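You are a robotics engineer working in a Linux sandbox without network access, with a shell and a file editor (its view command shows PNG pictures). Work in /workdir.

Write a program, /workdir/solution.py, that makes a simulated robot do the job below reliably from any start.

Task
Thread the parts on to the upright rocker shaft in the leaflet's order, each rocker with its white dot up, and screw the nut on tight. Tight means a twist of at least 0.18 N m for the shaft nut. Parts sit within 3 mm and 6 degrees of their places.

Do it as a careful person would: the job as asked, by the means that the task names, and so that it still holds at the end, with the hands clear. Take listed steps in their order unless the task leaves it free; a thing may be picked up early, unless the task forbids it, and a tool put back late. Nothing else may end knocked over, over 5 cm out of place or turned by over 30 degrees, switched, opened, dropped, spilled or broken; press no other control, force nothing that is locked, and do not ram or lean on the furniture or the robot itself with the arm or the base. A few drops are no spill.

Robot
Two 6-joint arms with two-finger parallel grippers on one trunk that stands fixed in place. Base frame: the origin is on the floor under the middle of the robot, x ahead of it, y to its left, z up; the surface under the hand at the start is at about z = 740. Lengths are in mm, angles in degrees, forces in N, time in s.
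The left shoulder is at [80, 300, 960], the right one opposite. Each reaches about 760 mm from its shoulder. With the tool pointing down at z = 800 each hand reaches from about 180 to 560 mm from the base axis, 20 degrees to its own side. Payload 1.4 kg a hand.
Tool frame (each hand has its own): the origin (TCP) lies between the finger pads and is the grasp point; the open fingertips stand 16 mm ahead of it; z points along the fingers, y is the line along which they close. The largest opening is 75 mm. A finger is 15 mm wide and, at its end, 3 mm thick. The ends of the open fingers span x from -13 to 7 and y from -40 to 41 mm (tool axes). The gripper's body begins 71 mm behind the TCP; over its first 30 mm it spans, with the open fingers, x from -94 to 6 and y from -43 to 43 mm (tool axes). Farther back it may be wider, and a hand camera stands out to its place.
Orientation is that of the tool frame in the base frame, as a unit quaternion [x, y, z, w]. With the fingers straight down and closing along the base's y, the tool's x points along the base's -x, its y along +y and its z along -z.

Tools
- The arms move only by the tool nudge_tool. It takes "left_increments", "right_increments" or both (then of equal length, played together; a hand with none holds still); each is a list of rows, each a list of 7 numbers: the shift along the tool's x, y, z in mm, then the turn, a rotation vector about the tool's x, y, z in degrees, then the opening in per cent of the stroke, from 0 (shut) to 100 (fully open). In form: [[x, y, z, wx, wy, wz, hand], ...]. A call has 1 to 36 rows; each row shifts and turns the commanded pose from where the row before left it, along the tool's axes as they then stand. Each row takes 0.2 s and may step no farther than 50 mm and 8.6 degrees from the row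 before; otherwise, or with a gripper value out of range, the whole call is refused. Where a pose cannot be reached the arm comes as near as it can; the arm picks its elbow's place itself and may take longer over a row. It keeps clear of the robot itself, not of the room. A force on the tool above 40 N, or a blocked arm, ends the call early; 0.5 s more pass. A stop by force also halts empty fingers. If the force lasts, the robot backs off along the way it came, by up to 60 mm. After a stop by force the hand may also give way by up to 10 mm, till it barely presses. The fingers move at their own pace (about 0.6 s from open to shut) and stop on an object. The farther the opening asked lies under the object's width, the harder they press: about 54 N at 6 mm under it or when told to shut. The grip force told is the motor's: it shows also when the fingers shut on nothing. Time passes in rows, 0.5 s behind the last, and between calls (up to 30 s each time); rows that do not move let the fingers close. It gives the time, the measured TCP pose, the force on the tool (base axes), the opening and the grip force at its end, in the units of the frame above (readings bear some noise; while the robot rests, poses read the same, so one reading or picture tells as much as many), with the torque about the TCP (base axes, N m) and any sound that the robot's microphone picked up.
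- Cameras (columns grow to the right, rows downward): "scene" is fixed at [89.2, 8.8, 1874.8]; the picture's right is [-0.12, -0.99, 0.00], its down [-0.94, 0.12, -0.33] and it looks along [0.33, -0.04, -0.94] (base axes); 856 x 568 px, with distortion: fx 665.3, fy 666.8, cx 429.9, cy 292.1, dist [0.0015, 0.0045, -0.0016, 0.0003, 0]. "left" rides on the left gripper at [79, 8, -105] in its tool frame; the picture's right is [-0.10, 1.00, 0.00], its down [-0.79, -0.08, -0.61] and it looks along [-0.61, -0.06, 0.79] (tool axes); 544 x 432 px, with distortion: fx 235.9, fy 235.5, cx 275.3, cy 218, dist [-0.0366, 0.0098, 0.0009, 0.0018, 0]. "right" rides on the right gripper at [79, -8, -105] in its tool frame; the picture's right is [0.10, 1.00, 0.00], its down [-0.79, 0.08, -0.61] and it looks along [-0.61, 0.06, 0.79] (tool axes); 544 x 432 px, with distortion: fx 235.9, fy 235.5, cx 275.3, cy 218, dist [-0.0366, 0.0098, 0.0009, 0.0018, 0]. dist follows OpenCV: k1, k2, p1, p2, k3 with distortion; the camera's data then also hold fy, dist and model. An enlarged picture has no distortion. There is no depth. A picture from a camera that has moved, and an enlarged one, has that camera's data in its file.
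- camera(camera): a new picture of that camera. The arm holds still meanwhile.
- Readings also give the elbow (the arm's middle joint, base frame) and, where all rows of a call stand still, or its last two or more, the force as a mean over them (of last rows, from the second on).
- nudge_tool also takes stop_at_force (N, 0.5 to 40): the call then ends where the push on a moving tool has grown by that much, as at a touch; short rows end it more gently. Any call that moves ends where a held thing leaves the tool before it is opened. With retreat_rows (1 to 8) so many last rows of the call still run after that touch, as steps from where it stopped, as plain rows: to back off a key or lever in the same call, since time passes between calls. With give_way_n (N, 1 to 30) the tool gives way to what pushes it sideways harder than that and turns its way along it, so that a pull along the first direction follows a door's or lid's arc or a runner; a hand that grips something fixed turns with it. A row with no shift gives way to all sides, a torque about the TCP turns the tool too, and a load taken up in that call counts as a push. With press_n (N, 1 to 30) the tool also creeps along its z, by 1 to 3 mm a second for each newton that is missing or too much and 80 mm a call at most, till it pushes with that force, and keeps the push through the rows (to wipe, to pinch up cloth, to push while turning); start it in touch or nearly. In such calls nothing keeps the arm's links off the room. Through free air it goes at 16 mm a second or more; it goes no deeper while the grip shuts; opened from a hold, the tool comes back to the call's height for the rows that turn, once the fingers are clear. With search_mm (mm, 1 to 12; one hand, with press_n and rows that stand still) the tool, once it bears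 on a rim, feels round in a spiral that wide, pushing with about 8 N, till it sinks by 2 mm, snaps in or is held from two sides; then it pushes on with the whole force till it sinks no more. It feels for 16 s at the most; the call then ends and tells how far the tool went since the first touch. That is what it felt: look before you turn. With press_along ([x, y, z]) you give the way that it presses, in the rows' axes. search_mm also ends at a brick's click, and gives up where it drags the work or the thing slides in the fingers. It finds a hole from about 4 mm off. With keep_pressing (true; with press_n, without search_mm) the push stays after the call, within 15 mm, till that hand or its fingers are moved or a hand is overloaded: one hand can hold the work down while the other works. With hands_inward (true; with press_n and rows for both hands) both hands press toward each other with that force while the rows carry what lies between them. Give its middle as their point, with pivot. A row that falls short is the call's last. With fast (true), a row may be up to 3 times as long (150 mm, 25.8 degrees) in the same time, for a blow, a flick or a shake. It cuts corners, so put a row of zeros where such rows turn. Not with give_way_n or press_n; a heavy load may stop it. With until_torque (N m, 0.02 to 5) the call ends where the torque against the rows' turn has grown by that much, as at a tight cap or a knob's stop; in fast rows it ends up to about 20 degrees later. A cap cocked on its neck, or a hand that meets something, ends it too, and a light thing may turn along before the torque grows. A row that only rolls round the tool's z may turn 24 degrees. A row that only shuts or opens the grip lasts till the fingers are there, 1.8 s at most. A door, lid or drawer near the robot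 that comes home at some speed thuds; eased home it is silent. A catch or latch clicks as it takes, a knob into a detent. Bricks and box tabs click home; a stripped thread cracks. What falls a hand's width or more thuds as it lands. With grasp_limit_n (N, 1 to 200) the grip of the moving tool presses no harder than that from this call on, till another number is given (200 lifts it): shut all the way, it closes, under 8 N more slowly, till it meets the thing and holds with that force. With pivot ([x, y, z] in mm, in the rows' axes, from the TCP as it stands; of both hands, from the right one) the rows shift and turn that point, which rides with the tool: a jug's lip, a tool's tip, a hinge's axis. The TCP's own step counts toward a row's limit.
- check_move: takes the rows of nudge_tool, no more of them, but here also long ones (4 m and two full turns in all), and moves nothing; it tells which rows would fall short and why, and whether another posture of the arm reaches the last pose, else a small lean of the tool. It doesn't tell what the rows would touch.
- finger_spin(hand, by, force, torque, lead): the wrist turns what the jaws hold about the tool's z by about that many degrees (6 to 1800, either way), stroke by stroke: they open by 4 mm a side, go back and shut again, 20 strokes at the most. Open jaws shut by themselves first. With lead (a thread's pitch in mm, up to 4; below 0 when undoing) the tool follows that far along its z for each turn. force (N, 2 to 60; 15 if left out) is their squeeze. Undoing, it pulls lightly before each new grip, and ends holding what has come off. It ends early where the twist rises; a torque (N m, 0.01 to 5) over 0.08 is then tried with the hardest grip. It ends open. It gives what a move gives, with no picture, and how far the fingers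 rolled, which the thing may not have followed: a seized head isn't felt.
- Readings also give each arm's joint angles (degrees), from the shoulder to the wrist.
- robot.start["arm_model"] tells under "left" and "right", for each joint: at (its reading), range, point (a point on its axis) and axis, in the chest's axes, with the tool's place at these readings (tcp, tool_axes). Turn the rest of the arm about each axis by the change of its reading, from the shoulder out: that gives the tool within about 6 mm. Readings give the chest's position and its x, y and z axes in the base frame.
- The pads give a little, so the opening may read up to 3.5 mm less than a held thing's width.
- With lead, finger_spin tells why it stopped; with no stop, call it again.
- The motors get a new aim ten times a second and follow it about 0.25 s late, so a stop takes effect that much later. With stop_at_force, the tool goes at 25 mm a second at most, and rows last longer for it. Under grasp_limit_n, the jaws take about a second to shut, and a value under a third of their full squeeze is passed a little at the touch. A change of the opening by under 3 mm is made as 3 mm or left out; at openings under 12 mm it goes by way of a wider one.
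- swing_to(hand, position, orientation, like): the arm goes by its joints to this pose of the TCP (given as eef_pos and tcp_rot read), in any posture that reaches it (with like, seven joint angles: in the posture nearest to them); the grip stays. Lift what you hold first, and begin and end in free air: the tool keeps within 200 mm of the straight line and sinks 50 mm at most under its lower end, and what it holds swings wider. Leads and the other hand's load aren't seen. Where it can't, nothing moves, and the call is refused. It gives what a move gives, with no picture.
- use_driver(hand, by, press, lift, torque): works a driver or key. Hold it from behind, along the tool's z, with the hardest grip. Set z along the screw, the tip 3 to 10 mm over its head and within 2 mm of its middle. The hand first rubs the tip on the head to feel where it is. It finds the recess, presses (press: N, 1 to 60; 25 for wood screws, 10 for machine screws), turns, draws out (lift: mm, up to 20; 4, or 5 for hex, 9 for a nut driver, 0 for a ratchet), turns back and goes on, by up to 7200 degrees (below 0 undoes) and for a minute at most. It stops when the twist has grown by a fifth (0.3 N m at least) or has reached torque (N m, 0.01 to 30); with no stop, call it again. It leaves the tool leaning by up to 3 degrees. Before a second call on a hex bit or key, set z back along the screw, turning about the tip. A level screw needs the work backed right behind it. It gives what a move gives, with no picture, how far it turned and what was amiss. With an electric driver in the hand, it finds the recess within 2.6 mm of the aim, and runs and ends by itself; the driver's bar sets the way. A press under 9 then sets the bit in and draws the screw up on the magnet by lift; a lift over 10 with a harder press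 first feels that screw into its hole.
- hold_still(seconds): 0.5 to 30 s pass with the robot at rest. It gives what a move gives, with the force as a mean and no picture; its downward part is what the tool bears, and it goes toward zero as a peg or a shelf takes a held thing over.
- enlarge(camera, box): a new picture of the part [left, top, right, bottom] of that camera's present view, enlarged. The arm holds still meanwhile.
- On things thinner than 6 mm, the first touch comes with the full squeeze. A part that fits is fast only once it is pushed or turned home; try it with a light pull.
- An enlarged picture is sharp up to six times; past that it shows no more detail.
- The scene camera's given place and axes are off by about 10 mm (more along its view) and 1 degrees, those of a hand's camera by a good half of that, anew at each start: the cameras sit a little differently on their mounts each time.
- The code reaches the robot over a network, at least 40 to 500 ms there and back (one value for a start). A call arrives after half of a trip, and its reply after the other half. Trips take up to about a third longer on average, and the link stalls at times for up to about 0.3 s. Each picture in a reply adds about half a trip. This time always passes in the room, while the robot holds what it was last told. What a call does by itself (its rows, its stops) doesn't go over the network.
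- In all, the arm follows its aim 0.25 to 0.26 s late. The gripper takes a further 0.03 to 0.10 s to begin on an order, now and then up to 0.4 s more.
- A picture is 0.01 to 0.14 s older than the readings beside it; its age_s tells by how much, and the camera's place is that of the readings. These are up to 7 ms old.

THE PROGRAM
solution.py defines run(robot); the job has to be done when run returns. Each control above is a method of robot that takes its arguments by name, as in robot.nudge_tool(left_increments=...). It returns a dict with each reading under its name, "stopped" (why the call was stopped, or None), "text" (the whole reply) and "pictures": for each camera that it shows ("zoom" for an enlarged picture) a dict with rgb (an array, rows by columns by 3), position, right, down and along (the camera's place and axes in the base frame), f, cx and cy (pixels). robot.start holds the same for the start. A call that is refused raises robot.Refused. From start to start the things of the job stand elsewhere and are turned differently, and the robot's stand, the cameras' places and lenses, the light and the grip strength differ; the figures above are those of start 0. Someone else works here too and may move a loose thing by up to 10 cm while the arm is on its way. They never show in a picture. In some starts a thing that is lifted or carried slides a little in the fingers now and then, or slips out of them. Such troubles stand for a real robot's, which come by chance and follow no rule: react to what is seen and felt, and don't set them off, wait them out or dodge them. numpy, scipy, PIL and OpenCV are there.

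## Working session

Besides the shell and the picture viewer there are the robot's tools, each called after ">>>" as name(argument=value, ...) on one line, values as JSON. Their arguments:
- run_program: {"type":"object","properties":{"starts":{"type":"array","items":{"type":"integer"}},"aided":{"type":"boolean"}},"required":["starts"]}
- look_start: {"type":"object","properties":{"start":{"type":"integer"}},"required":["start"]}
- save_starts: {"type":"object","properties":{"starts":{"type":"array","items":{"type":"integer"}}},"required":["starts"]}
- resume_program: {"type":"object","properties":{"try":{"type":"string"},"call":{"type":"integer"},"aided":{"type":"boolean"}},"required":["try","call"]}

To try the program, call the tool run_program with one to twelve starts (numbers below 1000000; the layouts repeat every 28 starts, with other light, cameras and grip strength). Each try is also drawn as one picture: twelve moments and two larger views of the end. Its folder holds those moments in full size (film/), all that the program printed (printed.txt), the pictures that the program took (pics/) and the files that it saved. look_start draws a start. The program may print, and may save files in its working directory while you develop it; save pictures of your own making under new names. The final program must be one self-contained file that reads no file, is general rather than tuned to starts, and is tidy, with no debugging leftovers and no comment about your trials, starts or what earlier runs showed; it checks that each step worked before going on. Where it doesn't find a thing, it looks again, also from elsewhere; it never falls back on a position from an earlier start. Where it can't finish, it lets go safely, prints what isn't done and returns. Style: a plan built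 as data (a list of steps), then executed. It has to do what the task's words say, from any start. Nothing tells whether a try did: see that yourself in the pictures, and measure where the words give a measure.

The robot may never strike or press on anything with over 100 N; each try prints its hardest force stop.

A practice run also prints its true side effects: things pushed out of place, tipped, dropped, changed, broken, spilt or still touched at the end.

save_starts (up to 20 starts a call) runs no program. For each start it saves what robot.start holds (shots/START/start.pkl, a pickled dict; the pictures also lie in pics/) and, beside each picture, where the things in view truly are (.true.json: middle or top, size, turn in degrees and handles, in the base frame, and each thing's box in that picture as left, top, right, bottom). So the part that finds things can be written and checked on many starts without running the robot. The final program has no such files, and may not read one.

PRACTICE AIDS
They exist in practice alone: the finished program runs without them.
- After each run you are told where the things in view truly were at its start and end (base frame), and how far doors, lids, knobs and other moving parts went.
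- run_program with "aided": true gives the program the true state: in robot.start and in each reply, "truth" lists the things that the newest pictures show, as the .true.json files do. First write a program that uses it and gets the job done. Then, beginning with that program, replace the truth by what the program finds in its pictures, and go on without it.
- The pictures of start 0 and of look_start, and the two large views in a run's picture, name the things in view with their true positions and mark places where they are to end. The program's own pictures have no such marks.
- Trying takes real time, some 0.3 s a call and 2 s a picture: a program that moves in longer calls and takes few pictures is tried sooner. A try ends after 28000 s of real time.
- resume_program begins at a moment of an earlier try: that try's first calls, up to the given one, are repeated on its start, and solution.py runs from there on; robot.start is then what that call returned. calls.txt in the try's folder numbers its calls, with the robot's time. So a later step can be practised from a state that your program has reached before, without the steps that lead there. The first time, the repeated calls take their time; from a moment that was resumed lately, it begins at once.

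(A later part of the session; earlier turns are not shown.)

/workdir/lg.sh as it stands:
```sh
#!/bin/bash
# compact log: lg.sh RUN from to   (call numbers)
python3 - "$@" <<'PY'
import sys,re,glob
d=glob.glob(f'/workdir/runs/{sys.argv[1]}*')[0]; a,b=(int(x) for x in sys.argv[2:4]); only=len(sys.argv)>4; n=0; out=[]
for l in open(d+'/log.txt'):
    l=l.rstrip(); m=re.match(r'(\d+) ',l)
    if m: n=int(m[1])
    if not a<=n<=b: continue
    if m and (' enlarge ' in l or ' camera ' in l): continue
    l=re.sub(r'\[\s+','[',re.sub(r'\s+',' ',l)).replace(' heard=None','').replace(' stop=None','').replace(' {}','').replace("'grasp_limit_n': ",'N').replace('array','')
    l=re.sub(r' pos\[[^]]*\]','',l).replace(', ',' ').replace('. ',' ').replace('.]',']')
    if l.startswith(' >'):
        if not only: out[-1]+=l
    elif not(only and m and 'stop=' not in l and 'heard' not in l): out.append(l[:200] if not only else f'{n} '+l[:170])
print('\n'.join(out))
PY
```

```bash
cd /workdir; ls runs | tail -12; d=$(ls -d runs/030_start21*); cat $d/printed.txt; grep -n "^##" $d/log.txt | cut -c1-260 | head -80; cat dbg2.py
```

```text
027_start2
028_start2
029_start0
029_start23
029_start4
029_start5
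030_start11
030_start21
030_start23
030_start3
030_start4
030_start5
[393] thread on a blue inlet rocker: the left hand was stopped: stopped in row 7 (left hand): the held thing left the tool; the commanded pose is now the measured one
[546] thread on a collar: the collar is not where it lay
[583] start the nut on its thread: the nut is not where it lay
[727] cpu 220
1:## STEP 0 clear the scene camera's view at call 0
6:## STEP 1 find the shaft at call 2
15:## lump [ 480. -116.] ('nut', array([ 479., -117.]), -4, 0)
17:## lump [528. -32.] ('red exhaust rocker', array([526., -30.]), 136, 0)
19:## lump [446. 158.] ('blue inlet rocker', array([445., 157.]), -84, 0)
21:## lump [540. 240.] ('pedestal', array([537., 240.]), 44, 0)
23:## lump [550.  54.] ('red exhaust rocker', array([549.,  54.]), -177, 0)
25:## lump [ 284. -172.] None
27:## lump [440. 254.] ('blue inlet rocker', array([438., 253.]), -145, 0)
29:## lump [ 596. -186.] ('pedestal', array([ 594., -185.]), -103, 0)
31:## lump [272. 178.] ('pedestal', array([269., 175.]), 129, 0)
33:## lump [ 524. -206.] ('spring', array([ 521., -205.]), -10, 0)
35:## lump [ 534. -332.] None
37:## lump [ 346. -334.] None
39:## lump [ 544. -412.] None
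41:## lump [310.  18.] ('spring', array([308.,  18.]), -9, 0)
42:## lump [320.  78.] ('collar', array([321.,  77.]), -9, 0)
44:## lump [ 436. -336.] None
46:## lump [372. -72.] None
47:## lump [390. -80.] None
48:## STEP 2 calibrate the arms at call 21
52:## mount 0.98 [-8.13  3.79  0.48 -0.16  0.06 -0.02]
58:## mount 0.98 [-8.13  3.79  0.48 -0.16  0.06 -0.02]
74:## mount 0.89 [ 1.34 -5.7   2.7  -0.45 -0.24  0.16]
80:## mount 0.89 [ 1.34 -5.7   2.7  -0.45 -0.24  0.16]
93:## STEP 3 make room round the shaft at call 43
95:## STEP 4 thread on a blue inlet rocker at call 44
98:## lump [352. -64.] None
99:## choice take blue inlet rocker [445. 157.] -84 left (16, 30, 16) m15.6 (12.5, -73.6, -73.6, 60.0, 0.0) cpu0.5
156:## stack blue inlet rocker [-1.9  0.4] truth [('inl', 777.0, -89.0, 0)]
157:## STEP 5 set the blue inlet rocker in its place at call 75
158:## STEP 6 thread on a pedestal at call 75
160:## choice take pedestal [ 594. -185.] -103 right (90, 35, 0) m18.7 (14.5, 15.3, 0.8, 60.0, 0.0) cpu0.2
219:## stack pedestal [1.7 0.8] truth [('inl', 777.0, -89.0, 0), ('sha', 793.0, -89.0, 4)]
220:## STEP 7 set the pedestal in its place at call 107
221:## STEP 8 thread on a red exhaust rocker at call 107
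223:## choice lay red exhaust rocker [549.  54.] -177 left (164, 25, 16) m4.0 (array([342., 246.]), -150) cpu3.0
254:## lump [340. 246.] ('red exhaust rocker', array([340., 244.]), -150, 0)
255:## choice take red exhaust rocker [340. 244.] -150 right (196, 40, 16) m15.3 (13.0, 86.2, 107.2, 60.0, 0.0) cpu0.3
316:## stack red exhaust rocker [3.3 1. ] truth [('inl', 777.0, -89.0, 0), ('sha', 793.0, -89.0, 0), ('exh', 809.0, -89.0, 0)]
317:## STEP 9 set the red exhaust rocker in its place at call 158
318:## STEP 10 thread on a spring at call 158
320:## choice take spring [308.  18.] -9 left (315, 30, 0) m19.5 (15.0, -67.5, -67.5, 60.0, 0.0) cpu0.1
365:## stack spring [0.9 1.5] truth [('inl', 777.0, -89.0, 0), ('sha', 793.0, -89.0, 0), ('exh', 809.0, -89.0, 0), ('spa', 826.0, 16.0, 0)]
366:## STEP 11 set the spring in its place at call 183
367:## STEP 12 thread on a blue inlet rocker at call 183
369:## choice take blue inlet rocker [438. 253.] -145 right (188, 50, 8) m5.2 (15.0, 100.0, 100.0, 60.0, 0.0) cpu0.3
432:## stack blue inlet rocker [0.3 0.5] truth [('inl', 777.0, -89.0, 0), ('sha', 793.0, -89.0, 0), ('exh', 809.0, -89.0, 0), ('spa', 826.0, 16.0, 0), ('inl', 843.0, -89.0, 0)]
433:## STEP 13 set the blue inlet rocker in its place at call 217
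434:## STEP 14 thread on a pedestal at call 217
436:## choice take pedestal [269. 175.] 129 left (98, 20, 8) m6.5 (7.9, -37.5, 10.4, 60.0, 0.0) cpu0.2
494:## stack pedestal [-0.9  2.4] truth [('inl', 777.0, -89.0, 0), ('sha', 793.0, -89.0, 0), ('exh', 809.0, -89.0, 0), ('inl', 843.0, -89.0, 0), ('sha', 859.0, -88.0, 4)]
495:## STEP 15 set the pedestal in its place at call 248
496:## STEP 16 thread on a red exhaust rocker at call 248
498:## choice lay red exhaust rocker [526. -30.] 136 left (156, 45, 24) m1.9 (array([430., 214.]), -150) cpu3.0
529:## lump [434. 214.] ('red exhaust rocker', array([432., 213.]), -150, 0)
530:## choice take red exhaust rocker [432. 213.] -150 right (180, 45, 0) m16.7 (15.0, 92.8, 92.8, 60.0, 0.0) cpu0.3
591:## stack red exhaust rocker [2.9 2.6] truth [('inl', 777.0, -89.0, 0), ('sha', 793.0, -89.0, 0), ('exh', 809.0, -89.0, 0), ('inl', 843.0, -89.0, 0), ('sha', 859.0, -88.0, 0), ('exh', 875.0, -87.0, 0)]
592:## STEP 17 set the red exhaust rocker in its place at call 299
593:## STEP 18 thread on a spring at call 299
595:## choice take spring [ 521. -205.] -10 right (15, 30, 0) m19.5 (15.0, 29.2, 29.2, 60.0, 0.0) cpu0.1
640:## stack spring [1.1 1.7] truth [('inl', 777.0, -89.0, 0), ('sha', 793.0, -89.0, 0), ('exh', 809.0, -89.0, 0), ('inl', 843.0, -89.0, 0), ('sha', 859.0, -88.0, 0), ('exh', 875.0, -87.0, 0), ('spa', 892.0, -8.0, 0)]
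641:## STEP 19 set the spring in its place at call 324
642:## STEP 20 thread on a blue inlet rocker at call 324
646:## lump [ 282. -172.] None
648:## lump [ 534. -332.] None
650:## lump [ 346. -334.] None
652:## lump [ 544. -412.] None
654:## lump [374. -72.] None
656:## lump [ 436. -336.] None
662:## lump [ 664. -244.] None
667:## lump [ 284. -174.] ('blue inlet rocker', array([ 282., -173.]), 157, 0)
669:## lump [372. -76.] ('red exhaust rocker', array([374., -75.]), -22, 0)
671:## lump [ 528. -328.] None
672:## lump [ 536. -404.] None
673:## lump [ 546. -422.] ('pedestal', array([ 589., -453.]), -60, 0)
675:## lump [ 686. -252.] None
680:## lump [ 830. -250.] None
682:## lump [ 634. -252.] None
684:## lump [ 506. -252.] None


# ---- tracing (development only)
import traceback, base64, builtins
_spy=[None]
def log(*a):
    _spy[0].f.write(' '.join(str(x) for x in a)+'\n'); _spy[0].f.flush()
def print(*a):
    builtins.print(f'[{_spy[0].n}]',*a); log('## PRINT',*a)
def near_truth(place,r=60,low=700):
    T=getattr(_spy[0],'truth',None) or []
    return [(t['name'][:3],*t['centre'],t['yaw'],t.get('tilt')) for t in sorted(T,key=lambda t:t['centre'][2]) if norm(np.array(t['centre'][:2])-place[:2])<r and t['centre'][2]>low and 'yaw' in t]
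_locate=locate
def locate(picture,solids,prior,doubt,screens=(),tries=24,pitch=1.0):
    t=time.process_time(); fit=_locate(picture,solids,prior,doubt,screens,tries,pitch)
    who=traceback.extract_stack(limit=4); who=[w.name for w in who if w.name not in('locate','find','wrapped')][-1]
    extra=''
    if who=='see_load':
        tr=[t for t in near_truth(fit.frame[:3,3],30) if abs(t[3]-fit.frame[2,3]-8)<9]; extra=f'yaw {yaw_of(fit.frame):.1f} z {fit.frame[2,3]:.1f} tilt {tilt_of(fit.frame):.1f} true {[(t[3:]) for t in tr]}'
    log(f'# fit d{_n[0]+1:03d} {who} q{fit.quality:.2f} d',difference(fit.frame,prior).round(1),extra)
    im=draw(picture,solids,fit.frame,screens); _n[0]+=1; cv2.imwrite(f'd{_n[0]:03d}_{who}.jpg',im); return fit
_choose=choose
def choose(bench,arms,parts,*a):
    t=time.process_time(); c=_choose(bench,arms,parts,*a)
    log('## choice',c.how,c.part.kind.name,c.part.frame[:2,3].round(),round(yaw_of(c.part.frame)),c.hold.arm.name,c.hold[1:],f'm{c.merit:.1f}',tuple(np.round(c.goal,1).tolist()) if c.how=='take' else (c.goal[:2,3].round(),round(yaw_of(c.goal))),f'cpu{time.process_time()-t:.1f}'); return c
_ev=eviction
def eviction(bench,arms):
    c=_ev(bench,arms)
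    if c: log('## evict',c.how,c.part.kind.name,c.part.frame[:2,3].round(),round(yaw_of(c.part.frame)),c.hold.arm.name,c.hold[1:],f'm{c.merit:.1f}',c.goal[:2,3].round(),round(yaw_of(c.goal)))
    return c
_identify=identify
def identify(picture,place,screens=()):
    p=_identify(picture,place,screens); log('## lump',place[:2],p and (p.kind.name,p.frame[:2,3].round(),round(yaw_of(p.frame)),round(tilt_of(p.frame)))); return p
_bf=best_fit
def best_fit(picture,solids,guesses,reach,doubt,screens=(),pitch=1.2):
    fit=_bf(picture,solids,guesses,reach,doubt,screens,pitch); who=traceback.extract_stack(limit=2)[0].name
    if who not in('identify','find_plate'):
        _n[0]+=1; log(f'# best d{_n[0]:03d} {who} q{fit.quality:.2f}',fit.frame[:3,3].round(1),f'yaw {yaw_of(fit.frame):.1f} tilt {tilt_of(fit.frame):.1f}'); cv2.imwrite(f'd{_n[0]:03d}_{who}.jpg',draw(picture,solids,fit.frame,screens))
    return fit
_fos=Bench.find_on_shaft
def fos(self,kind,*a):
    p=_fos(self,kind,*a); log('## stack',kind.name,p and difference(p.frame,self.on_shaft(self.seat)).round(1)[[2,5]],'truth',[(t[0],*t[3:]) for t in near_truth(self.plate[:3,3],45,760)]); return p
Bench.find_on_shaft=fos
_follow=Arm.follow
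def follow(self,poses,step=40.0,free=True,**o):
    r=_follow(self,poses,step,free,**o); who=[w.name for w in traceback.extract_stack(limit=5) if w.name not in('follow','move','travel','settle')][-1]
    log('   >',who,'miss',self.miss(poses[-1]).round(1),'free %.0f'%self.freedom(np.array(poses)).min()); return r
Arm.follow=follow
_cc=Arm.calibrate_camera
def cc(self):
    _cc(self); log('## mount',round(self.mount_quality,2),difference(self.mount,self.told_mount))
Arm.calibrate_camera=cc
def _plain(x):
    if isinstance(x,Part): return ('Part',x.kind.name,x.frame)
    if isinstance(x,list): return [_plain(y) for y in x]
    return x
def _rich(x):
    if isinstance(x,tuple) and x and isinstance(x[0],str) and x[0]=='Part': return Part([k for k in KINDS if k.name==x[1]][0],x[2])
    if isinstance(x,list): return [_rich(y) for y in x]
    return x
def dump_state(job,name):
    objs=[job,job.bench,*job.arms]
    S=[{k:_plain(v) for k,v in vars(o).items() if k not in('robot','bench','arms','whole','reply','lens','rng')} for o in objs]
    S[2]['lens'],S[3]['lens']=[dict(a.lens,rgb=a.lens['rgb']*0) for a in job.arms]
    import zlib; open(name,'wb').write(zlib.compress(pickle.dumps(S)))
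_co=carry_out
def carry_out(job,step):
    i=[s is step for s in PLAN].index(True); log(f'## STEP {i} {step.name} at call {_spy[0].n}'); dump_state(job,f'state_{i:02d}_{_spy[0].n}.z')
    return _co(job,step)
RESUME=None
_run=run
def run(robot):
    if RESUME:
        import zlib; i,n,blob=RESUME; S=pickle.loads(zlib.decompress(base64.b64decode(blob)))
        robot.start.setdefault('pictures',{}); robot.start['pictures'].update(left=S[2]['lens'],right=S[3]['lens'])
        if 'left_eef_pos' not in robot.start: robot.start.update({k:v for k,v in robot.hold_still(seconds=0.5).items() if k!='pictures'}); n+=1
    _spy[0]=Spy(robot); t=time.process_time()
    try:
        if RESUME:
            _spy[0].n=n; job=Job(_spy[0])
            for o,s in zip([job,job.bench,*job.arms],S): vars(o).update({k:_rich(v) for k,v in s.items()})
            job.bench.overview()
            if 'experiment' in globals(): experiment(job)
            else:
                for step in PLAN[i:]:
                    if not carry_out(job,step): print('Not done',step.name); break
        else: _run(_spy[0])
    except Exception: traceback.print_exc(limit=-4)
    pickle.dump(({a:b for a,b in robot.start.items() if a!='pictures'},_spy[0].rec),open('rec.pkl','wb'))
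    print('cpu',round(time.process_time()-t))
```

```bash
cd /workdir; d=$(ls -d runs/030_start21*); grep -n "^##" $d/log.txt | cut -c1-300 | sed -n 81,170p; ./lg.sh 030_start21 324 420 | cut -c1-260 | head -120; ls $d | grep -v "^d[0-9]" | head -50
```

```text
692:## lump [ 548. -420.] None
694:## lump [ 344. -334.] None
696:## lump [ 438. -334.] None
697:## lump [ 510. -266.] None
699:## lump [ 586. -266.] None
704:## lump [ 434. -264.] None
705:## lump [ 494. -266.] None
711:## choice lay blue inlet rocker [ 282. -173.] 157 right (180, 5, 0) m3.2 (array([276., -88.]), -90) cpu3.1
741:## lump [278. -86.] None
742:## lump [278. -62.] None
745:## lump [278. -86.] ('blue inlet rocker', array([277., -87.]), -90, 0)
747:## lump [ 534. -332.] None
749:## lump [ 346. -334.] None
751:## lump [ 544. -412.] None
753:## lump [ 436. -336.] None
754:## choice take blue inlet rocker [277. -87.] -90 left (0, 35, 0) m18.9 (15.0, -86.4, -86.4, 60.0, 0.0) cpu0.3
771:## PRINT thread on a blue inlet rocker: the left hand was stopped: stopped in row 7 (left hand): the held thing left the tool; the commanded pose is now the measured one
780:## stack blue inlet rocker None truth [('inl', 777.0, -89.0, 0), ('sha', 793.0, -89.0, 0), ('exh', 809.0, -89.0, 0), ('spa', 826.0, 16.0, 0), ('inl', 843.0, -89.0, 0), ('sha', 859.0, -88.0, 0), ('exh', 875.0, -87.0, 0), ('spa', 892.0, -8.0, 0)]
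783:## lump [320. -76.] None
786:## lump [320. -76.] None
788:## lump [ 534. -332.] None
790:## lump [ 346. -334.] None
792:## lump [ 544. -412.] None
794:## lump [ 436. -336.] None
800:## lump [ 688. -248.] None
801:## lump [ 670. -248.] None
806:## lump [320. -78.] ('blue inlet rocker', array([320., -75.]), 56, 0)
808:## lump [ 530. -326.] None
809:## lump [ 552. -426.] ('pedestal', array([ 589., -451.]), -60, 0)
810:## lump [ 540. -406.] None
815:## lump [ 770. -248.] None
816:## lump [ 636. -250.] None
818:## lump [ 506. -252.] None
826:## lump [ 544. -420.] None
828:## lump [ 344. -334.] None
830:## lump [ 426. -334.] None
835:## lump [ 496. -266.] None
837:## lump [ 402. -266.] None
839:## lump [ 440. -338.] None
844:## lump [ 592. -266.] None
847:## choice take blue inlet rocker [320. -75.] 56 left (-16, 20, 16) m7.8 (8.6, -37.5, -102.4, 60.0, 0.0) cpu0.3
911:## stack blue inlet rocker [1.8 5.4] truth [('inl', 777.0, -89.0, 0), ('sha', 793.0, -89.0, 0), ('exh', 809.0, -89.0, 0), ('spa', 826.0, 16.0, 0), ('inl', 843.0, -89.0, 0), ('sha', 859.0, -88.0, 0), ('exh', 875.0, -87.0, 0), ('spa', 892.0, -8.0, 0), ('inl', 909.0, -84.0, 0)]
912:## STEP 21 set the blue inlet rocker in its place at call 467
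913:## STEP 22 thread on a pedestal at call 467
915:## choice lay pedestal [537. 240.] 44 left (-90, 30, 0) m4.8 (array([278., -96.]), 0) cpu2.7
946:## lump [278. -96.] ('pedestal', array([277., -95.]), 0, 0)
947:## choice take pedestal [277. -95.] 0 right (90, 35, 0) m18.5 (15.0, 4.0, 4.0, 35.0, 0.0) cpu0.3
1001:## stack pedestal [-1.8  4.1] truth [('inl', 777.0, -89.0, 0), ('sha', 793.0, -89.0, 0), ('exh', 809.0, -89.0, 0), ('spa', 826.0, 16.0, 0), ('inl', 843.0, -89.0, 0), ('sha', 859.0, -88.0, 0), ('exh', 875.0, -87.0, 0), ('spa', 892.0, -8.0, 0), ('inl', 909.0, -84.0, 0), ('sha', 925.0, -86.0, 4)]
1002:## STEP 23 set the pedestal in its place at call 513
1003:## STEP 24 thread on a red exhaust rocker at call 513
1005:## choice take red exhaust rocker [374. -75.] -22 left (0, 35, 0) m18.9 (15.0, -85.6, -85.6, 35.0, 0.0) cpu0.4
1062:## stack red exhaust rocker [2.9 4.1] truth [('inl', 777.0, -89.0, 0), ('sha', 793.0, -89.0, 0), ('exh', 809.0, -89.0, 0), ('spa', 826.0, 16.0, 0), ('inl', 843.0, -89.0, 0), ('sha', 859.0, -88.0, 0), ('exh', 875.0, -87.0, 0), ('spa', 892.0, -8.0, 0), ('inl', 909.0, -84.0, 0), ('sha', 925.0, -86
1063:## STEP 25 set the red exhaust rocker in its place at call 542
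1064:## STEP 26 thread on a collar at call 542
1066:## choice take collar [321.  77.] -9 left (330, 40, 0) m17.5 (15.0, -82.5, -82.5, 40.0, 0.0) cpu0.1
1073:## PRINT thread on a collar: the collar is not where it lay
1081:## stack collar None truth [('inl', 777.0, -89.0, 0), ('sha', 793.0, -89.0, 0), ('exh', 809.0, -89.0, 0), ('spa', 826.0, 16.0, 0), ('inl', 843.0, -89.0, 0), ('sha', 859.0, -88.0, 0), ('exh', 875.0, -87.0, 0), ('spa', 892.0, -8.0, 0), ('inl', 909.0, -84.0, 0), ('sha', 925.0, -86.0, 0), ('exh', 9
1084:## lump [320.  78.] ('collar', array([320.,  77.]), -6, 0)
1085:## choice take collar [320.  77.] -6 left (300, 45, 0) m16.6 (15.0, -82.5, -82.5, 45.0, 0.0) cpu0.1
1130:## stack collar [-0.4  7. ] truth [('inl', 777.0, -89.0, 0), ('sha', 793.0, -89.0, 0), ('exh', 809.0, -89.0, 0), ('spa', 826.0, 16.0, 0), ('inl', 843.0, -89.0, 0), ('sha', 859.0, -88.0, 0), ('exh', 875.0, -87.0, 0), ('spa', 892.0, -8.0, 0), ('inl', 909.0, -84.0, 0), ('sha', 925.0, -86.0, 0), ('
1131:## STEP 27 set the collar in its place at call 575
1132:## STEP 28 start the nut on its thread at call 575
1134:## choice take nut [ 479. -117.] -4 left (330, 30, 0) m17.1 (13.3, -22.5, -72.5, 30.0, 0.0) cpu0.1
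1147:## PRINT start the nut on its thread: the nut is not where it lay
1158:## stack nut None truth [('inl', 777.0, -89.0, 0), ('sha', 793.0, -89.0, 0), ('exh', 809.0, -89.0, 0), ('spa', 826.0, 14.0, 1), ('inl', 843.0, -97.0, 1), ('sha', 859.0, -98.0, 1), ('exh', 875.0, -67.0, 1), ('spa', 892.0, 11.0, 1), ('inl', 909.0, -55.0, 1), ('sha', 925.0, -59.0, 1), ('exh', 941.
1161:## lump [ 480. -116.] ('nut', array([ 479., -117.]), -4, 0)
1162:## choice take nut [ 479. -117.] -4 right (30, 35, 0) m17.1 (13.3, 59.2, 9.2, 35.0, 0.0) cpu0.1
1204:## stack nut [ 8.7 -7.4] truth [('inl', 777.0, -89.0, 0), ('sha', 793.0, -89.0, 0), ('exh', 809.0, -89.0, 0), ('spa', 826.0, 14.0, 1), ('inl', 843.0, -97.0, 1), ('sha', 859.0, -98.0, 1), ('exh', 875.0, -67.0, 1), ('spa', 892.0, 11.0, 1), ('inl', 909.0, -55.0, 1), ('sha', 925.0, -59.0, 1), ('exh
1205:## STEP 29 screw the nut on tight at call 612
1392:## stack nut [-0.2 -4. ] truth [('inl', 777.0, -90.0, 0), ('sha', 793.0, -90.0, 0), ('exh', 809.0, -91.0, 0), ('spa', 826.0, 10.0, 0), ('inl', 843.0, -103.0, 0), ('sha', 859.0, -105.0, 0), ('exh', 875.0, -75.0, 0), ('spa', 892.0, 2.0, 0), ('inl', 909.0, -66.0, 0), ('sha', 924.0, -70.0, 0), ('ex
1393:## PRINT cpu 220
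# best d098 find_on_shaft q0.89 [404.9 35.5 881.8] yaw -88.4 tilt 0.8
## stack spring [1.1 1.7] truth [('inl' 777.0 -89.0 0) ('sha' 793.0 -89.0 0) ('exh' 809.0 -89.0 0) ('inl' 843.0 -89.0 0) ('sha' 859.0 -88.0 0) ('exh' 875.0 -87.0 0) ('spa' 892.0 -8.0 0)]
## STEP 19 set the spring in its place at call 324
## STEP 20 thread on a blue inlet rocker at call 324
## lump [282 -172] None
## lump [534 -332] None
## lump [346 -334] None
## lump [544 -412] None
## lump [374 -72] None
## lump [436 -336] None
333 t786.8 left rows1 g100 o74.9 gf0.0 F[-0.4 -1.3 -2.2] T[0.05 0.03 0.04]
334 t790.2 left rows12 g100 o74.9 gf0.1 F[-2.2 -0.8 -2.8] T[0.0 -0.06 -0.02] > glide miss [-0.3 2.5 -0.6 0.9 0.1 0.3] free 10
## lump [664 -244] None
337 t795.8 left rows8 g100 o74.9 gf0.1 F[1.8 -0.7 0.5] T[-0.04 -0.01 -0.06] > glide miss [0.7 -0.1 1.2 -0.2 0.1 -0 ] free 10
## lump [284 -174] ('blue inlet rocker' ([282 -173]) 157 0)
## lump [372 -76] ('red exhaust rocker' ([374 -75]) -22 0)
## lump [528 -328] None
## lump [536 -404] None
## lump [546 -422] ('pedestal' ([589 -453]) -60 0)
## lump [686 -252] None
343 t810.4 left rows8 g100 o74.9 gf0.0 F[-3.8 1.5 -1.6] T[0.04 0.01 0.05] > glide miss [-0.6 -3.2 0.5 0.1 -0.2 -0.7] free 12
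## lump [830 -250] None
## lump [634 -252] None
## lump [506 -252] None
348 t824.2 left rows27 g100 o74.9 gf0.1 F[0.5 0.8 0.2] T[-0.02 -0.01 0.04] > glide miss [-1.4 0.1 1.6 -0.1 0.1 -0.2] free 16
349 t825.7 right rows1 g100 o74.9 gf0.1 F[-0.8 0.2 -1.2] T[-0.01 -0.01 0.02]
350 t829.0 right rows12 g100 o74.9 gf0.1 F[-1.2 -0.2 -2.1] T[0.03 -0.11 -0.04] > glide miss [-2.7 -0.3 0.7 -0.5 -0.1 -0.5] free 9
## lump [548 -420] None
## lump [344 -334] None
## lump [438 -334] None
## lump [510 -266] None
## lump [586 -266] None
356 t842.3 right rows8 g100 o74.9 gf0.1 F[2.3 1.2 0.8] T[0.01 0.02 0.05] > glide miss [1.9 -0.6 -0.8 -0.1 -0.5 -0 ] free 9
## lump [434 -264] None
## lump [494 -266] None
359 t849.5 right rows8 g100 o74.9 gf0.0 F[-3.1 -0.8 -1.6] T[-0.01 0.03 0.01] > glide miss [-0.7 2.5 0.5 0.5 -0.3 0.6] free 11
361 t856.8 right rows27 g100 o74.9 gf0.0 F[1.1 -2.3 1.1] T[-0.04 0.04 -0.04] > glide miss [0.4 1.7 0.5 0.1 -0.1 0.6] free 15
## choice lay blue inlet rocker [282 -173] 157 right (180 5 0) m3.2 (([276 -88]) -90) cpu3.1
362 t861.2 right rows1 g64 {N200} o47.7 gf0.0 F[0.7 -1.5 2.1] T[-0.05 0.05 -0.02]
363 t866.5 right rows22 g64 o47.7 gf0.1 F[-0.6 0.2 1.9] T[-0.08 -0.03 0.01] > come_down miss [1.9 0.2 1.9 0.1 -0 -0.5] free 17
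# fit d099 come_down q0.76 d [-0.9 1.3 0 0 -0 1.2]
365 t869.4 right rows5 g64 o47.7 gf0.1 F[0.1 -0.9 2.3] T[-0.01 0.01 -0.05] > come_down miss [-1 -1.1 -1.3 0.1 0.1 -0.4] free 14
# fit d100 come_down q0.81 d [-0.1 0.1 0.3 -0.1 0.1 0.2]
367 t871.8 right rows3 g64 o47.7 gf0.1 F[0.1 1.2 1.0] T[-0.07 0.03 0.01] > come_down miss [-0 -0 -1.3 0.1 0.1 -0.1] free 14
368 t873.2 right rows1 g0 {N200} o24.0 gf51.4 F[-1.0 -1.4 2.2] T[0.05 -0.05 0.02]
369 t875.5 right rows7 g0 o24.0 gf51.2 F[0.0 0.0 -2.2] T[0.02 -0.04 -0.01] > pick miss [-0.3 0.5 0.7 -0.1 0 -0.2] free 16
370 t881.9 right rows27 g0 o24.0 gf51.6 F[-1.9 -2.1 -1.1] T[-0.02 -0.03 -0.04] > lay_down miss [0.5 0.5 0.7 0.2 -0.2 0 ] free 15
# fit d101 see_load q0.81 d [0.1 0.4 0.8 0.3 -0.6 -0.2] yaw -90.3 z 795.1 tilt 0.3 true [(802.0 -90.0 0)]
372 t885.2 right rows6 g0 o24.0 gf50.8 F[0.4 -0.7 0.9] T[-0.08 0.01 -0.03] > lay_down miss [0.7 -0.6 0.9 0.1 0.1 0.1] free 45
373 t887.1 right rows4 g0 o24.0 gf50.7 F[-1.6 -0.9 2.7] T[0.0 -0.02 -0.01] > lay_down miss [-0.9 -0.5 -1.4 -0.1 0 0.1] free 45
374 t888.5 right rows1 g64 o48.0 gf0.2 F[0.2 0.0 1.6] T[-0.05 0.03 -0.02]
375 t890.9 right rows7 g64 o48.0 gf0.0 F[-0.6 0.4 -0.8] T[-0.01 -0.04 -0.05] > lay_down miss [-1.2 -0.8 -1.5 -0.2 -0 0.1] free 43
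376 t897.2 right rows27 g64 o48.0 gf0.1 F[0.2 -0.8 -1.2] T[-0.03 -0.03 0.0] > park miss [0 -2.2 1.3 -0.3 0.1 0.3] free 15
## lump [278 -86] None
## lump [278 -62] None
## lump [278 -86] ('blue inlet rocker' ([277 -87]) -90 0)
## lump [534 -332] None
## lump [346 -334] None
## lump [544 -412] None
## lump [436 -336] None
## choice take blue inlet rocker [277 -87] -90 left (0 35 0) m18.9 (15.0 -86.4 -86.4 60.0 0.0) cpu0.3
385 t914.1 left rows1 g64 {N200} o47.7 gf0.1 F[0.9 0.8 0.9] T[0.02 0.01 -0.03]
386 t921.6 left rows32 g64 o47.7 gf0.1 F[-1.6 3.4 0.2] T[0.05 -0.01 0.0] > come_down miss [-0.4 -1.5 2.2 -0.3 0.2 0 ] free 19
# fit d102 come_down q0.78 d [-1.6 -2.1 0.3 -0.1 0.1 -0 ]
388 t924.7 left rows6 g64 o47.7 gf0.0 F[-0.2 0.3 1.3] T[0.02 -0.02 -0.03] > come_down miss [0.7 -0.1 0.4 -0.1 0.1 0 ] free 51
# fit d103 come_down q0.80 d [-0.5 -0.3 0.1 -0.1 0.1 -0 ]
390 t927.1 left rows3 g64 o47.7 gf0.0 F[0.0 -0.3 2.1] T[0.08 0.01 0.0] > come_down miss [-0.2 0 -0.4 -0.3 0.1 0.1] free 51
391 t928.5 left rows1 g0 {N200} o24.0 gf51.1 F[0.7 -0.6 1.8] T[0.12 -0.06 0.01]
392 t930.9 left rows7 g0 o24.0 gf50.9 F[0.8 -1.4 -3.8] T[-0.08 -0.06 -0.03] > pick miss [0.7 -2.2 2.4 -0.5 -0.4 -0.1] free 53
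393 t933.5 left rows16 g0 o0.0 gf27.2 F[-1.1 -1.1 -1.6] T[-0.01 -0.08 0.02] heard=thud stop=stopped in row 7 (left hand): the held thing left the tool; the commanded pose is now the measured one > mount miss [53.9 82.2 50.7 2.2 0.2 -9.1] free 16
## PRINT thread on a blue inlet rocker: the left hand was stopped: stopped in row 7 (left hand): the held thing left the tool; the commanded pose is now the measured one
394 t934.8 left rows1 g0 o0.0 gf26.5 F[0.1 -0.2 0.2] T[-0.04 0.02 -0.03]
395 t943.1 left rows36 g0 o0.0 gf26.3 F[2.0 0.8 -0.5] T[0.01 0.02 0.07]
396 t944.3 left rows1 g0 o0.0 gf26.7 F[1.1 1.0 -0.3] T[0.03 0.01 -0.05] > park miss [1.8 -1 0.7 -0.2 -0.1 -0.6] free 17
# best d104 find_on_shaft q0.44 [398.4 34.3 901.2] yaw -87.0 tilt 0.3
# best d105 find_on_shaft q0.40 [398.1 34.1 908.9] yaw -90.0 tilt 0.2
## stack blue inlet rocker None truth [('inl' 777.0 -89.0 0) ('sha' 793.0 -89.0 0) ('exh' 809.0 -89.0 0) ('spa' 826.0 16.0 0) ('inl' 843.0 -89.0 0) ('sha' 859.0 -88.0 0) ('exh' 875.0 -87.0 0) ('spa' 8
## lump [320 -76] None
## lump [320 -76] None
## lump [534 -332] None
## lump [346 -334] None
## lump [544 -412] None
## lump [436 -336] None
407 t962.4 left rows1 g100 o74.9 gf0.1 F[0.9 1.1 -2.0] T[0.05 0.01 0.02]
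408 t965.8 left rows12 g100 o74.9 gf0.0 F[-2.9 -0.5 -1.3] T[-0.01 -0.03 -0.04] > glide miss [2.2 4.2 0.3 0.6 0.1 1.1] free 10
## lump [688 -248] None
## lump [670 -248] None
411 t973.2 left rows8 g100 o74.9 gf0.0 F[-1.1 0.5 -1.2] T[-0.05 0.0 -0.04] > glide miss [3.4 2.5 -5.1 0.6 0.2 0.3] free 10
## lump [320 -78] ('blue inlet rocker' ([320 -75]) 56 0)
## lump [530 -326] None
## lump [552 -426] ('pedestal' ([589 -451]) -60 0)
## lump [540 -406] None
415 t984.0 left rows8 g100 o74.9 gf0.0 F[-2.7 1.4 -2.8] T[0.0 0.01 0.01] > glide miss [-0.4 1.1 -1.6 -0.4 -0.1 -0.2] free 11
## lump [770 -248] None
## lump [636 -250] None
## lump [506 -252] None
419 t996.9 left rows27 g100 o74.9 gf0.1 F[1.9 1.1 1.8] T[0.01 0.0 0.03] > glide miss [0.6 0.1 0.1 0 -0.1 -0.2] free 17
420 t998.3 right rows1 g100 o74.9 gf0.0 F[0.6 -0.4 -0.2] T[0.0 0.0 0.0]
calls.txt
film
film.png
log.txt
pics
printed.txt
rec.pkl
solution.py
state_00_0.z
state_01_2.z
state_02_21.z
state_03_43.z
state_04_44.z
state_05_75.z
state_06_75.z
state_07_107.z
state_08_107.z
state_09_158.z
state_10_158.z
state_11_183.z
state_12_183.z
state_13_217.z
state_14_217.z
state_15_248.z
state_16_248.z
state_17_299.z
state_18_299.z
state_19_324.z
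state_20_324.z
state_21_467.z
state_22_467.z
state_23_513.z
state_24_513.z
state_25_542.z
state_26_542.z
state_27_575.z
state_28_575.z
state_29_612.z
```

```bash
cd /workdir; ./lg.sh 030_start21 542 552 | cut -c1-260; echo ......; ./lg.sh 030_start21 575 592 | cut -c1-260
```

```text
# best d141 find_on_shaft q0.82 [405.2 35.5 934.3] yaw -85.9 tilt 0.5
## stack red exhaust rocker [2.9 4.1] truth [('inl' 777.0 -89.0 0) ('sha' 793.0 -89.0 0) ('exh' 809.0 -89.0 0) ('spa' 826.0 16.0 0) ('inl' 843.0 -89.0 0) ('sha' 859.0 -88.0 0) ('exh' 875.0 -87.0 0) ('
## STEP 25 set the red exhaust rocker in its place at call 542
## STEP 26 thread on a collar at call 542
## choice take collar [321 77] -9 left (330 40 0) m17.5 (15.0 -82.5 -82.5 40.0 0.0) cpu0.1
544 t1281.4 left rows1 g64 {N200} o48.0 gf0.0 F[0.3 0.5 -0.5] T[0.05 -0.05 -0.04]
545 t1282.7 left rows21 g64 o48.0 gf0.2 F[0.0 -0.5 0.9] T[0.05 -0.03 -0.05]
# extra {'left hand out of reach approached as far as the arm can': "row 1 (row 1: the arm would meet the robot's body; short by 23.0 mm and 8.0 degrees)"} > come_down miss [161.9 -335.2 -179.2 0.5 0.1 -78.3] free 12
# fit d142 come_down q0.00 d [0 0 0 0 0 0]
## PRINT thread on a collar: the collar is not where it lay
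547 t1284.8 left rows1 g77 o57.9 gf0.1 F[0.3 -0.5 0.0] T[0.07 0.01 -0.01]
548 t1287.2 left rows7 g77 o57.9 gf0.1 F[-0.2 -2.6 -2.2] T[0.04 -0.03 -0.01] > park miss [2.4 5.1 9.5 1.7 -0.4 -0.3] free 16
# best d143 find_on_shaft q0.50 [403.2 35.8 946.9] yaw -86.1 tilt 0.3
# best d144 find_on_shaft q0.43 [403.2 35.8 955.2] yaw -91.9 tilt 0.5
## stack collar None truth [('inl' 777.0 -89.0 0) ('sha' 793.0 -89.0 0) ('exh' 809.0 -89.0 0) ('spa' 826.0 16.0 0) ('inl' 843.0 -89.0 0) ('sha' 859.0 -88.0 0) ('exh' 875.0 -87.0 0) ('spa' 892.0 -8.0 0
## lump [320 78] ('collar' ([320 77]) -6 0)
## choice take collar [320 77] -6 left (300 45 0) m16.6 (15.0 -82.5 -82.5 45.0 0.0) cpu0.1
......
# best d151 find_on_shaft q0.84 [404.7 35.1 947.4] yaw -83.0 tilt 0.7
## stack collar [-0.4 7 ] truth [('inl' 777.0 -89.0 0) ('sha' 793.0 -89.0 0) ('exh' 809.0 -89.0 0) ('spa' 826.0 16.0 0) ('inl' 843.0 -89.0 0) ('sha' 859.0 -88.0 0) ('exh' 875.0 -87.0 0) ('spa' 892.0 -
## STEP 27 set the collar in its place at call 575
## STEP 28 start the nut on its thread at call 575
## choice take nut [479 -117] -4 left (330 30 0) m17.1 (13.3 -22.5 -72.5 30.0 0.0) cpu0.1
577 t1340.4 left rows1 g64 {N200} o48.3 gf0.1 F[-0.3 -2.1 -0.8] T[0.0 0.02 0.01]
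578 t1349.0 left rows36 g64 o48.3 gf0.0 F[-0.9 3.2 1.8] T[0.03 0.01 0.03]
# extra {'left hand out of reach approached as far as the arm can': "row 8 (row 8: the arm would meet the robot's body; short by 5.0 mm and 2.0 degrees)"}
579 t1357.2 left rows36 g64 o48.3 gf0.1 F[-2.4 1.9 0.0] T[-0.05 0.02 -0.1]
580 t1364.0 left rows29 g64 o48.3 gf0.1 F[-5.3 2.6 -0.1] T[0.0 -0.01 0.08] > come_down miss [-56.6 -171.5 -24 5.6 -6.1 -30.7] free 18
# fit d152 come_down q0.87 d [-0.7 -0.8 0 0 -0 -0 ]
582 t1370.0 left rows21 g64 o48.3 gf0.0 F[-2.4 27.8 15.0] T[-1.65 1.65 -1.91] > come_down miss [-10.7 -114.8 -18.5 -19 -5.4 2.5] free 22
# fit d153 come_down q0.29 d [0.6 -0.1 0.2 0 0 0 ]
## PRINT start the nut on its thread: the nut is not where it lay
584 t1372.1 left rows1 g78 o58.2 gf0.1 F[-2.0 27.7 15.3] T[-1.71 1.57 -1.95]
585 t1379.2 left rows36 g78 o58.2 gf0.1 F[1.6 0.1 0.8] T[0.01 -0.02 -0.02]
# extra {'left hand out of reach approached as far as the arm can': "row 28 (row 28: the arm would meet the robot's body; short by 16.0 mm and 3.0 degrees)"}
586 t1380.4 left rows7 g78 o58.2 gf0.1 F[1.9 0.4 0.6] T[-0.04 -0.05 -0.03]
# extra {'left hand out of reach approached as far as the arm can': "row 1 (row 1: the arm would meet the robot's body; short by 17.0 mm and 5.0 degrees)"} > park miss [-146.7 140.2 111.3 -22.5 17.1 36.4] free 11
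# best d154 find_on_shaft q0.48 [400.9 37 955.2] yaw -103.9 tilt 0.2
# best d155 find_on_shaft q0.38 [398.9 37.1 963.3] yaw -92.4 tilt 0.2
## stack nut None truth [('inl' 777.0 -89.0 0) ('sha' 793.0 -89.0 0) ('exh' 809.0 -89.0 0) ('spa' 826.0 14.0 1) ('inl' 843.0 -97.0 1) ('sha' 859.0 -98.0 1) ('exh' 875.0 -67.0 1) ('spa' 892.0 11.0 1) (
## lump [480 -116] ('nut' ([479 -117]) -4 0)
## choice take nut [479 -117] -4 right (30 35 0) m17.1 (13.3 59.2 9.2 35.0 0.0) cpu0.1
591 t1386.3 right rows1 g64 {N200} o48.0 gf0.2 F[-0.4 -0.6 1.7] T[-0.04 0.02 0.0]
592 t1394.4 right rows35 g64 o48.0 gf0.1 F[0.3 -0.1 1.3] T[-0.05 0.05 -0.06] > come_down miss [1 -2.6 0.5 -0.1 0.2 -0 ] free 18
```

View /workdir/runs/030_start21/film.png

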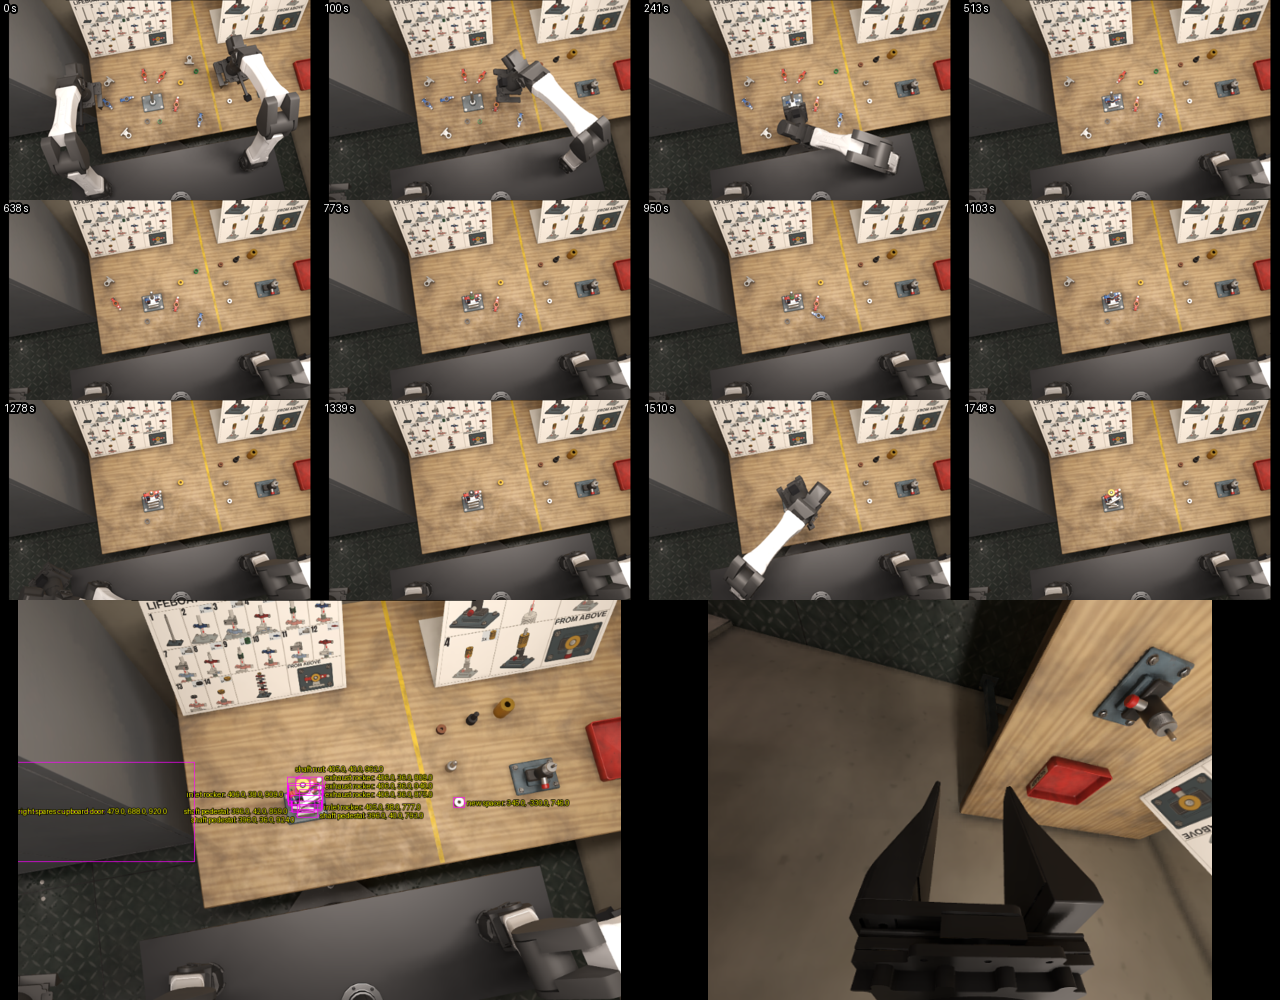

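```bash
cd /workdir; cat dbg.py; cat dev.py; grep -h "out of reach" runs/0[23]*/log.txt | cut -c1-220 | sort | uniq -c | sort -rn | head -40; grep -h "leant\|lean" runs/030*/log.txt | grep extra | cut -c1-220
```

```text
# ---- debugging aids (development only)
import pickle, time
np.set_printoptions(precision=2,suppress=True,linewidth=220)
def draw(pic,solids,T,screens=(),im=None,col=(0,255,0),pitch=1.2):
    P,_=outline(solids,carry(inverse(T),pic.frame[:3,3]),pitch,[(s,inverse(T)@f) for s,f in screens]); uv=pic.project(carry(T,P))
    if im is None: im=(255*(pic.rgb[:,:,::-1]/255.)**.65).astype(np.uint8).copy()
    for u,v in uv[pic.shows(uv)]: cv2.circle(im,(int(round(u)),int(round(v))),0,col,-1)
    return im
_n=[0]
def save(im,name):
    _n[0]+=1; cv2.imwrite(f'd{_n[0]:03d}_{name}.png',im)
class Spy:
    def __init__(s,r): s.r=r; s.start=r.start; s.Refused=r.Refused; s.n=0; s.f=open('log.txt','w'); s.rec=[]; s.keys=set(r.start)
    def __getattr__(s,k):
        def call(**kw):
            o=getattr(s.r,k)(**kw); s.n+=1
            if k=='nudge_tool':
                h='left' if 'left_increments' in kw else 'right'
                s.f.write(f"{s.n} t{o['time']} {h} rows{len(kw[h+'_increments'])} g{kw[h+'_increments'][-1][6]:.0f} { {a:b for a,b in kw.items() if 'incr' not in a} } pos{o[h+'_eef_pos']} o{o[h+'_opening']} gf{o[h+'_gripper_force']} F{o[h+'_contact_force']} T{o[h+'_torque']} heard={o.get('heard')} stop={o['stopped']}\n")
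                s.rec.append((s.n,h,kw,{a:b for a,b in o.items() if a not in('pictures','truth')}))
                extra={a:b for a,b in o.items() if a not in s.keys and a not in('heard','stopped','text') and 'mean force' not in a and 'allow a turn' not in a and a!='stops so far' and 'stopped in' not in a}
                if extra: s.f.write(f"# extra {extra}\n")
            else: s.f.write(f"{s.n} {k} {kw}\n")
            if o.get('truth'): s.truth=o['truth']
            s.f.flush(); return o
        return call
import glob,pickle,json,sys,time
for f in sorted(glob.glob('/workdir/src/[a-y]_*.py')): exec(compile(open(f).read(),f,'exec'))
np.set_printoptions(precision=2,suppress=True,linewidth=200)
def draw(pic,solids,T,k=2,screens=(),gamma=.6,crop=True,im=None,col=(0,255,0),pitch=1.0):
    P,_=outline(solids,carry(inverse(T),pic.frame[:3,3]),pitch,[(s,inverse(T)@f) for s,f in screens]); uv=pic.project(carry(T,P))
    if im is None:
        im=(255*(pic.rgb[:,:,::-1]/255.)**gamma).astype(np.uint8); im=cv2.resize(im,None,fx=k,fy=k,interpolation=cv2.INTER_CUBIC)
    for u,v in uv[pic.shows(uv)]: cv2.circle(im,(int(round((u+.5)*k-.5)),int(round((v+.5)*k-.5))),1 if k>1 else 0,col,-1)
    if crop and pic.shows(uv).any():
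        uv=uv[pic.shows(uv)]; a=np.maximum(uv.min(0)-12,0)*k; b=(uv.max(0)+12)*k; im=im[int(a[1]):int(b[1]),int(a[0]):int(b[0])]
    return im
def sheet(ims,out='/workdir/view/a.png',W=1700):
    rows=[[]]
    for im in ims:
        if sum(i.shape[1] for i in rows[-1])+im.shape[1]>W and rows[-1]: rows.append([])
        rows[-1].append(im[:,:W])
    o=[]
    for r in rows:
        H=max(i.shape[0] for i in r); x=np.hstack([np.pad(i,((0,H-i.shape[0]),(0,0),(0,0))) for i in r]); o.append(np.pad(x,((0,0),(0,W-x.shape[1]),(0,0))))
    cv2.imwrite(out,np.vstack(o))
def load(s): return pickle.load(open(f'/workdir/shots/{s}/start.pkl','rb'))
def truth(s,c='scene'): return json.load(open(f'/workdir/shots/{s}/pics/000_{c}.true.json'))['things']
SH={'exhaust rocker':(rocker(36),(3.5,0)),'inlet rocker':(rocker(32),(1.5,0)),'shaft pedestal':(pedestal(),(0,-9)),'end collar':(collar(),(0,0)),'shaft nut':(nut(),(0,0)),'spacer spring':(spring(),(0,0))}
def tpose(t): return level([*t['centre'][:2],740],t['yaw'])@pose(-np.r_[SH[t['name']][1],0])
def tplate(s):
    if s%28==23: return level([340,-370,740],-135)
    c=[t['centre'] for t in truth(s%28) if t['name']=='new spacer'][0]; return level([c[0]+60,c[1]+370,740],-90)
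def shot(path):
    d=json.load(open(path.replace('.png','.json'))); d['rgb']=cv2.imread(path)[:,:,::-1]; return d
def scatter(x,y,c=None,title='',size=(480,300),yr=None):
    x,y=np.array(x,float),np.array(y,float); W,H=size; im=np.full((H,W,3),255,np.uint8); x0,x1=x.min(),x.max()+1e-9; y0,y1=yr or (y.min(),y.max()+1e-9)
    X=lambda v:int(40+(v-x0)/(x1-x0)*(W-50)); Y=lambda v:int(H-20-(v-y0)/(y1-y0)*(H-40))
    for v in np.linspace(y0,y1,7): cv2.line(im,(40,Y(v)),(W,Y(v)),(220,220,220)); cv2.putText(im,f'{v:.1f}',(0,Y(v)+4),0,.38,(0,0,0))
    for v in np.linspace(x0,x1,5): cv2.putText(im,f'{v:.1f}',(X(v)-22,H-4),0,.38,(0,0,0))
    for i in range(len(x)):
        t=0 if c is None else float(np.clip(c[i],-1,1)); cv2.circle(im,(X(x[i]),Y(y[i])),2,(int(128-127*t),int(150*(1-abs(t))),int(128+127*t)),-1)
    cv2.putText(im,title,(50,14),0,.5,(0,0,0)); return im
def _rich(x):
    if isinstance(x,tuple) and x and isinstance(x[0],str) and x[0]=='Part': return Part([k for k in KINDS if k.name==x[1]][0],x[2])
    if isinstance(x,list): return [_rich(y) for y in x]
    return x
def state(run,step):
    import zlib,types
    S=pickle.loads(zlib.decompress(open(glob.glob(f'/workdir/runs/{run}*/state_{step:02d}_*.z')[0],'rb').read()))
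    d=load(0); d.setdefault('stopped',None); job=Job(types.SimpleNamespace(start=d))
    for o,s in zip([job,job.bench,*job.arms],S): vars(o).update({k:_rich(v) for k,v in s.items()})
    return job
def pic_files(run):
    import re
    d=glob.glob(f'/workdir/runs/{run}*')[0]
    calls=[int(l.split()[0]) for l in open(d+'/log.txt') if re.match(r'\d+ (camera|enlarge) ',l)]
    fs=sorted(glob.glob(d+'/pics/*.png'),key=lambda f:int(f.split('/')[-1].split('_')[0]))
    return dict(zip(calls[::-1],fs[::-1]))
def scene_pic(run,call,b):
    p=Picture(shot(pic_files(run)[call])); p.frame=b.correction@p.frame; return p
      8 # extra {'left hand out of reach, approached as far as the arm can': "row 1 (row 1: the arm would meet the robot's body; short by 9.0 mm and 0.0 degrees)", "left joints allow a turn about the tool's z of": [170.0, -80.0]
      3 # extra {'right hand out of reach, approached as far as the arm can': "row 1 (row 1: the arm would meet the robot's body; short by 10.0 mm and 1.0 degrees)"}
      2 # extra {'right hand out of reach, approached as far as the arm can': "row 1 (row 1: the arm would meet the robot's body; short by 11.0 mm and 1.0 degrees)"}
      2 # extra {'left hand out of reach, approached as far as the arm can': "row 1 (row 1: the arm would meet the robot's body; short by 8.0 mm and 0.0 degrees)", "left joints allow a turn about the tool's z of": [170.0, -80.0]
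      1 # extra {'right hand out of reach, approached as far as the arm can': "row 4 (row 4: the arm would meet the robot's body; short by 4.0 mm and 0.0 degrees)", "right joints allow a turn about the tool's z of": [30.0, 0.0]}
      1 # extra {'right hand out of reach, approached as far as the arm can': "row 11 (row 11: the arm would meet the robot's body; short by 17.0 mm and 4.0 degrees)"}
      1 # extra {'right hand out of reach, approached as far as the arm can': "row 10 (row 10: the arm would meet the robot's body; short by 16.0 mm and 5.0 degrees)"}
      1 # extra {'right hand out of reach, approached as far as the arm can': "row 10 (row 10: the arm would meet the robot's body; short by 14.0 mm and 4.0 degrees)"}
      1 # extra {'right hand out of reach, approached as far as the arm can': "row 1 (row 1: the arm would meet the robot's body; short by 9.0 mm and 1.0 degrees)"}
      1 # extra {'right hand out of reach, approached as far as the arm can': "row 1 (row 1: the arm would meet the robot's body; short by 6.0 mm and 0.0 degrees)", "right joints allow a turn about the tool's z of": [30.0, 0.0]}
      1 # extra {'right hand out of reach, approached as far as the arm can': "row 1 (row 1: the arm would meet the robot's body; short by 4.0 mm and 0.0 degrees)"}
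      1 # extra {'right hand out of reach, approached as far as the arm can': "row 1 (row 1: the arm can't take that pose from this posture; short by 5.0 mm and 3.0 degrees)"}
      1 # extra {'right hand out of reach, approached as far as the arm can': "row 1 (row 1: the arm can't take that pose from this posture; short by 3.0 mm and 4.0 degrees)"}
      1 # extra {'right hand out of reach, approached as far as the arm can': "row 1 (row 1: the arm can't take that pose from this posture; short by 2.0 mm and 5.0 degrees)"}
      1 # extra {'left hand out of reach, approached as far as the arm can': "row 8 (row 8: the arm would meet the robot's body; short by 5.0 mm and 2.0 degrees)"}
      1 # extra {'left hand out of reach, approached as far as the arm can': "row 4 (row 4: the arm would meet the robot's body; short by 3.0 mm and 0.0 degrees)"}
      1 # extra {'left hand out of reach, approached as far as the arm can': "row 33 (row 33: the arm would meet the robot's body; short by 7.0 mm and 2.0 degrees)"}
      1 # extra {'left hand out of reach, approached as far as the arm can': "row 28 (row 28: the arm would meet the robot's body; short by 16.0 mm and 3.0 degrees)"}
      1 # extra {'left hand out of reach, approached as far as the arm can': "row 25 (row 25: the arm would meet the robot's body; short by 6.0 mm and 2.0 degrees)"}
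      1 # extra {'left hand out of reach, approached as far as the arm can': "row 2 (row 2: the arm would meet the robot's body; short by 9.0 mm and 0.0 degrees)", "left joints allow a turn about the tool's z of": [170.0, -80.0]
      1 # extra {'left hand out of reach, approached as far as the arm can': "row 2 (row 2: the arm would meet the robot's body; short by 10.0 mm and 0.0 degrees)", "left joints allow a turn about the tool's z of": [170.0, -80.0
      1 # extra {'left hand out of reach, approached as far as the arm can': "row 1 (row 1: the arm would meet the robot's body; short by 23.0 mm and 8.0 degrees)"}
      1 # extra {'left hand out of reach, approached as far as the arm can': "row 1 (row 1: the arm would meet the robot's body; short by 21.0 mm and 3.0 degrees)"}
      1 # extra {'left hand out of reach, approached as far as the arm can': "row 1 (row 1: the arm would meet the robot's body; short by 17.0 mm and 5.0 degrees)"}
```

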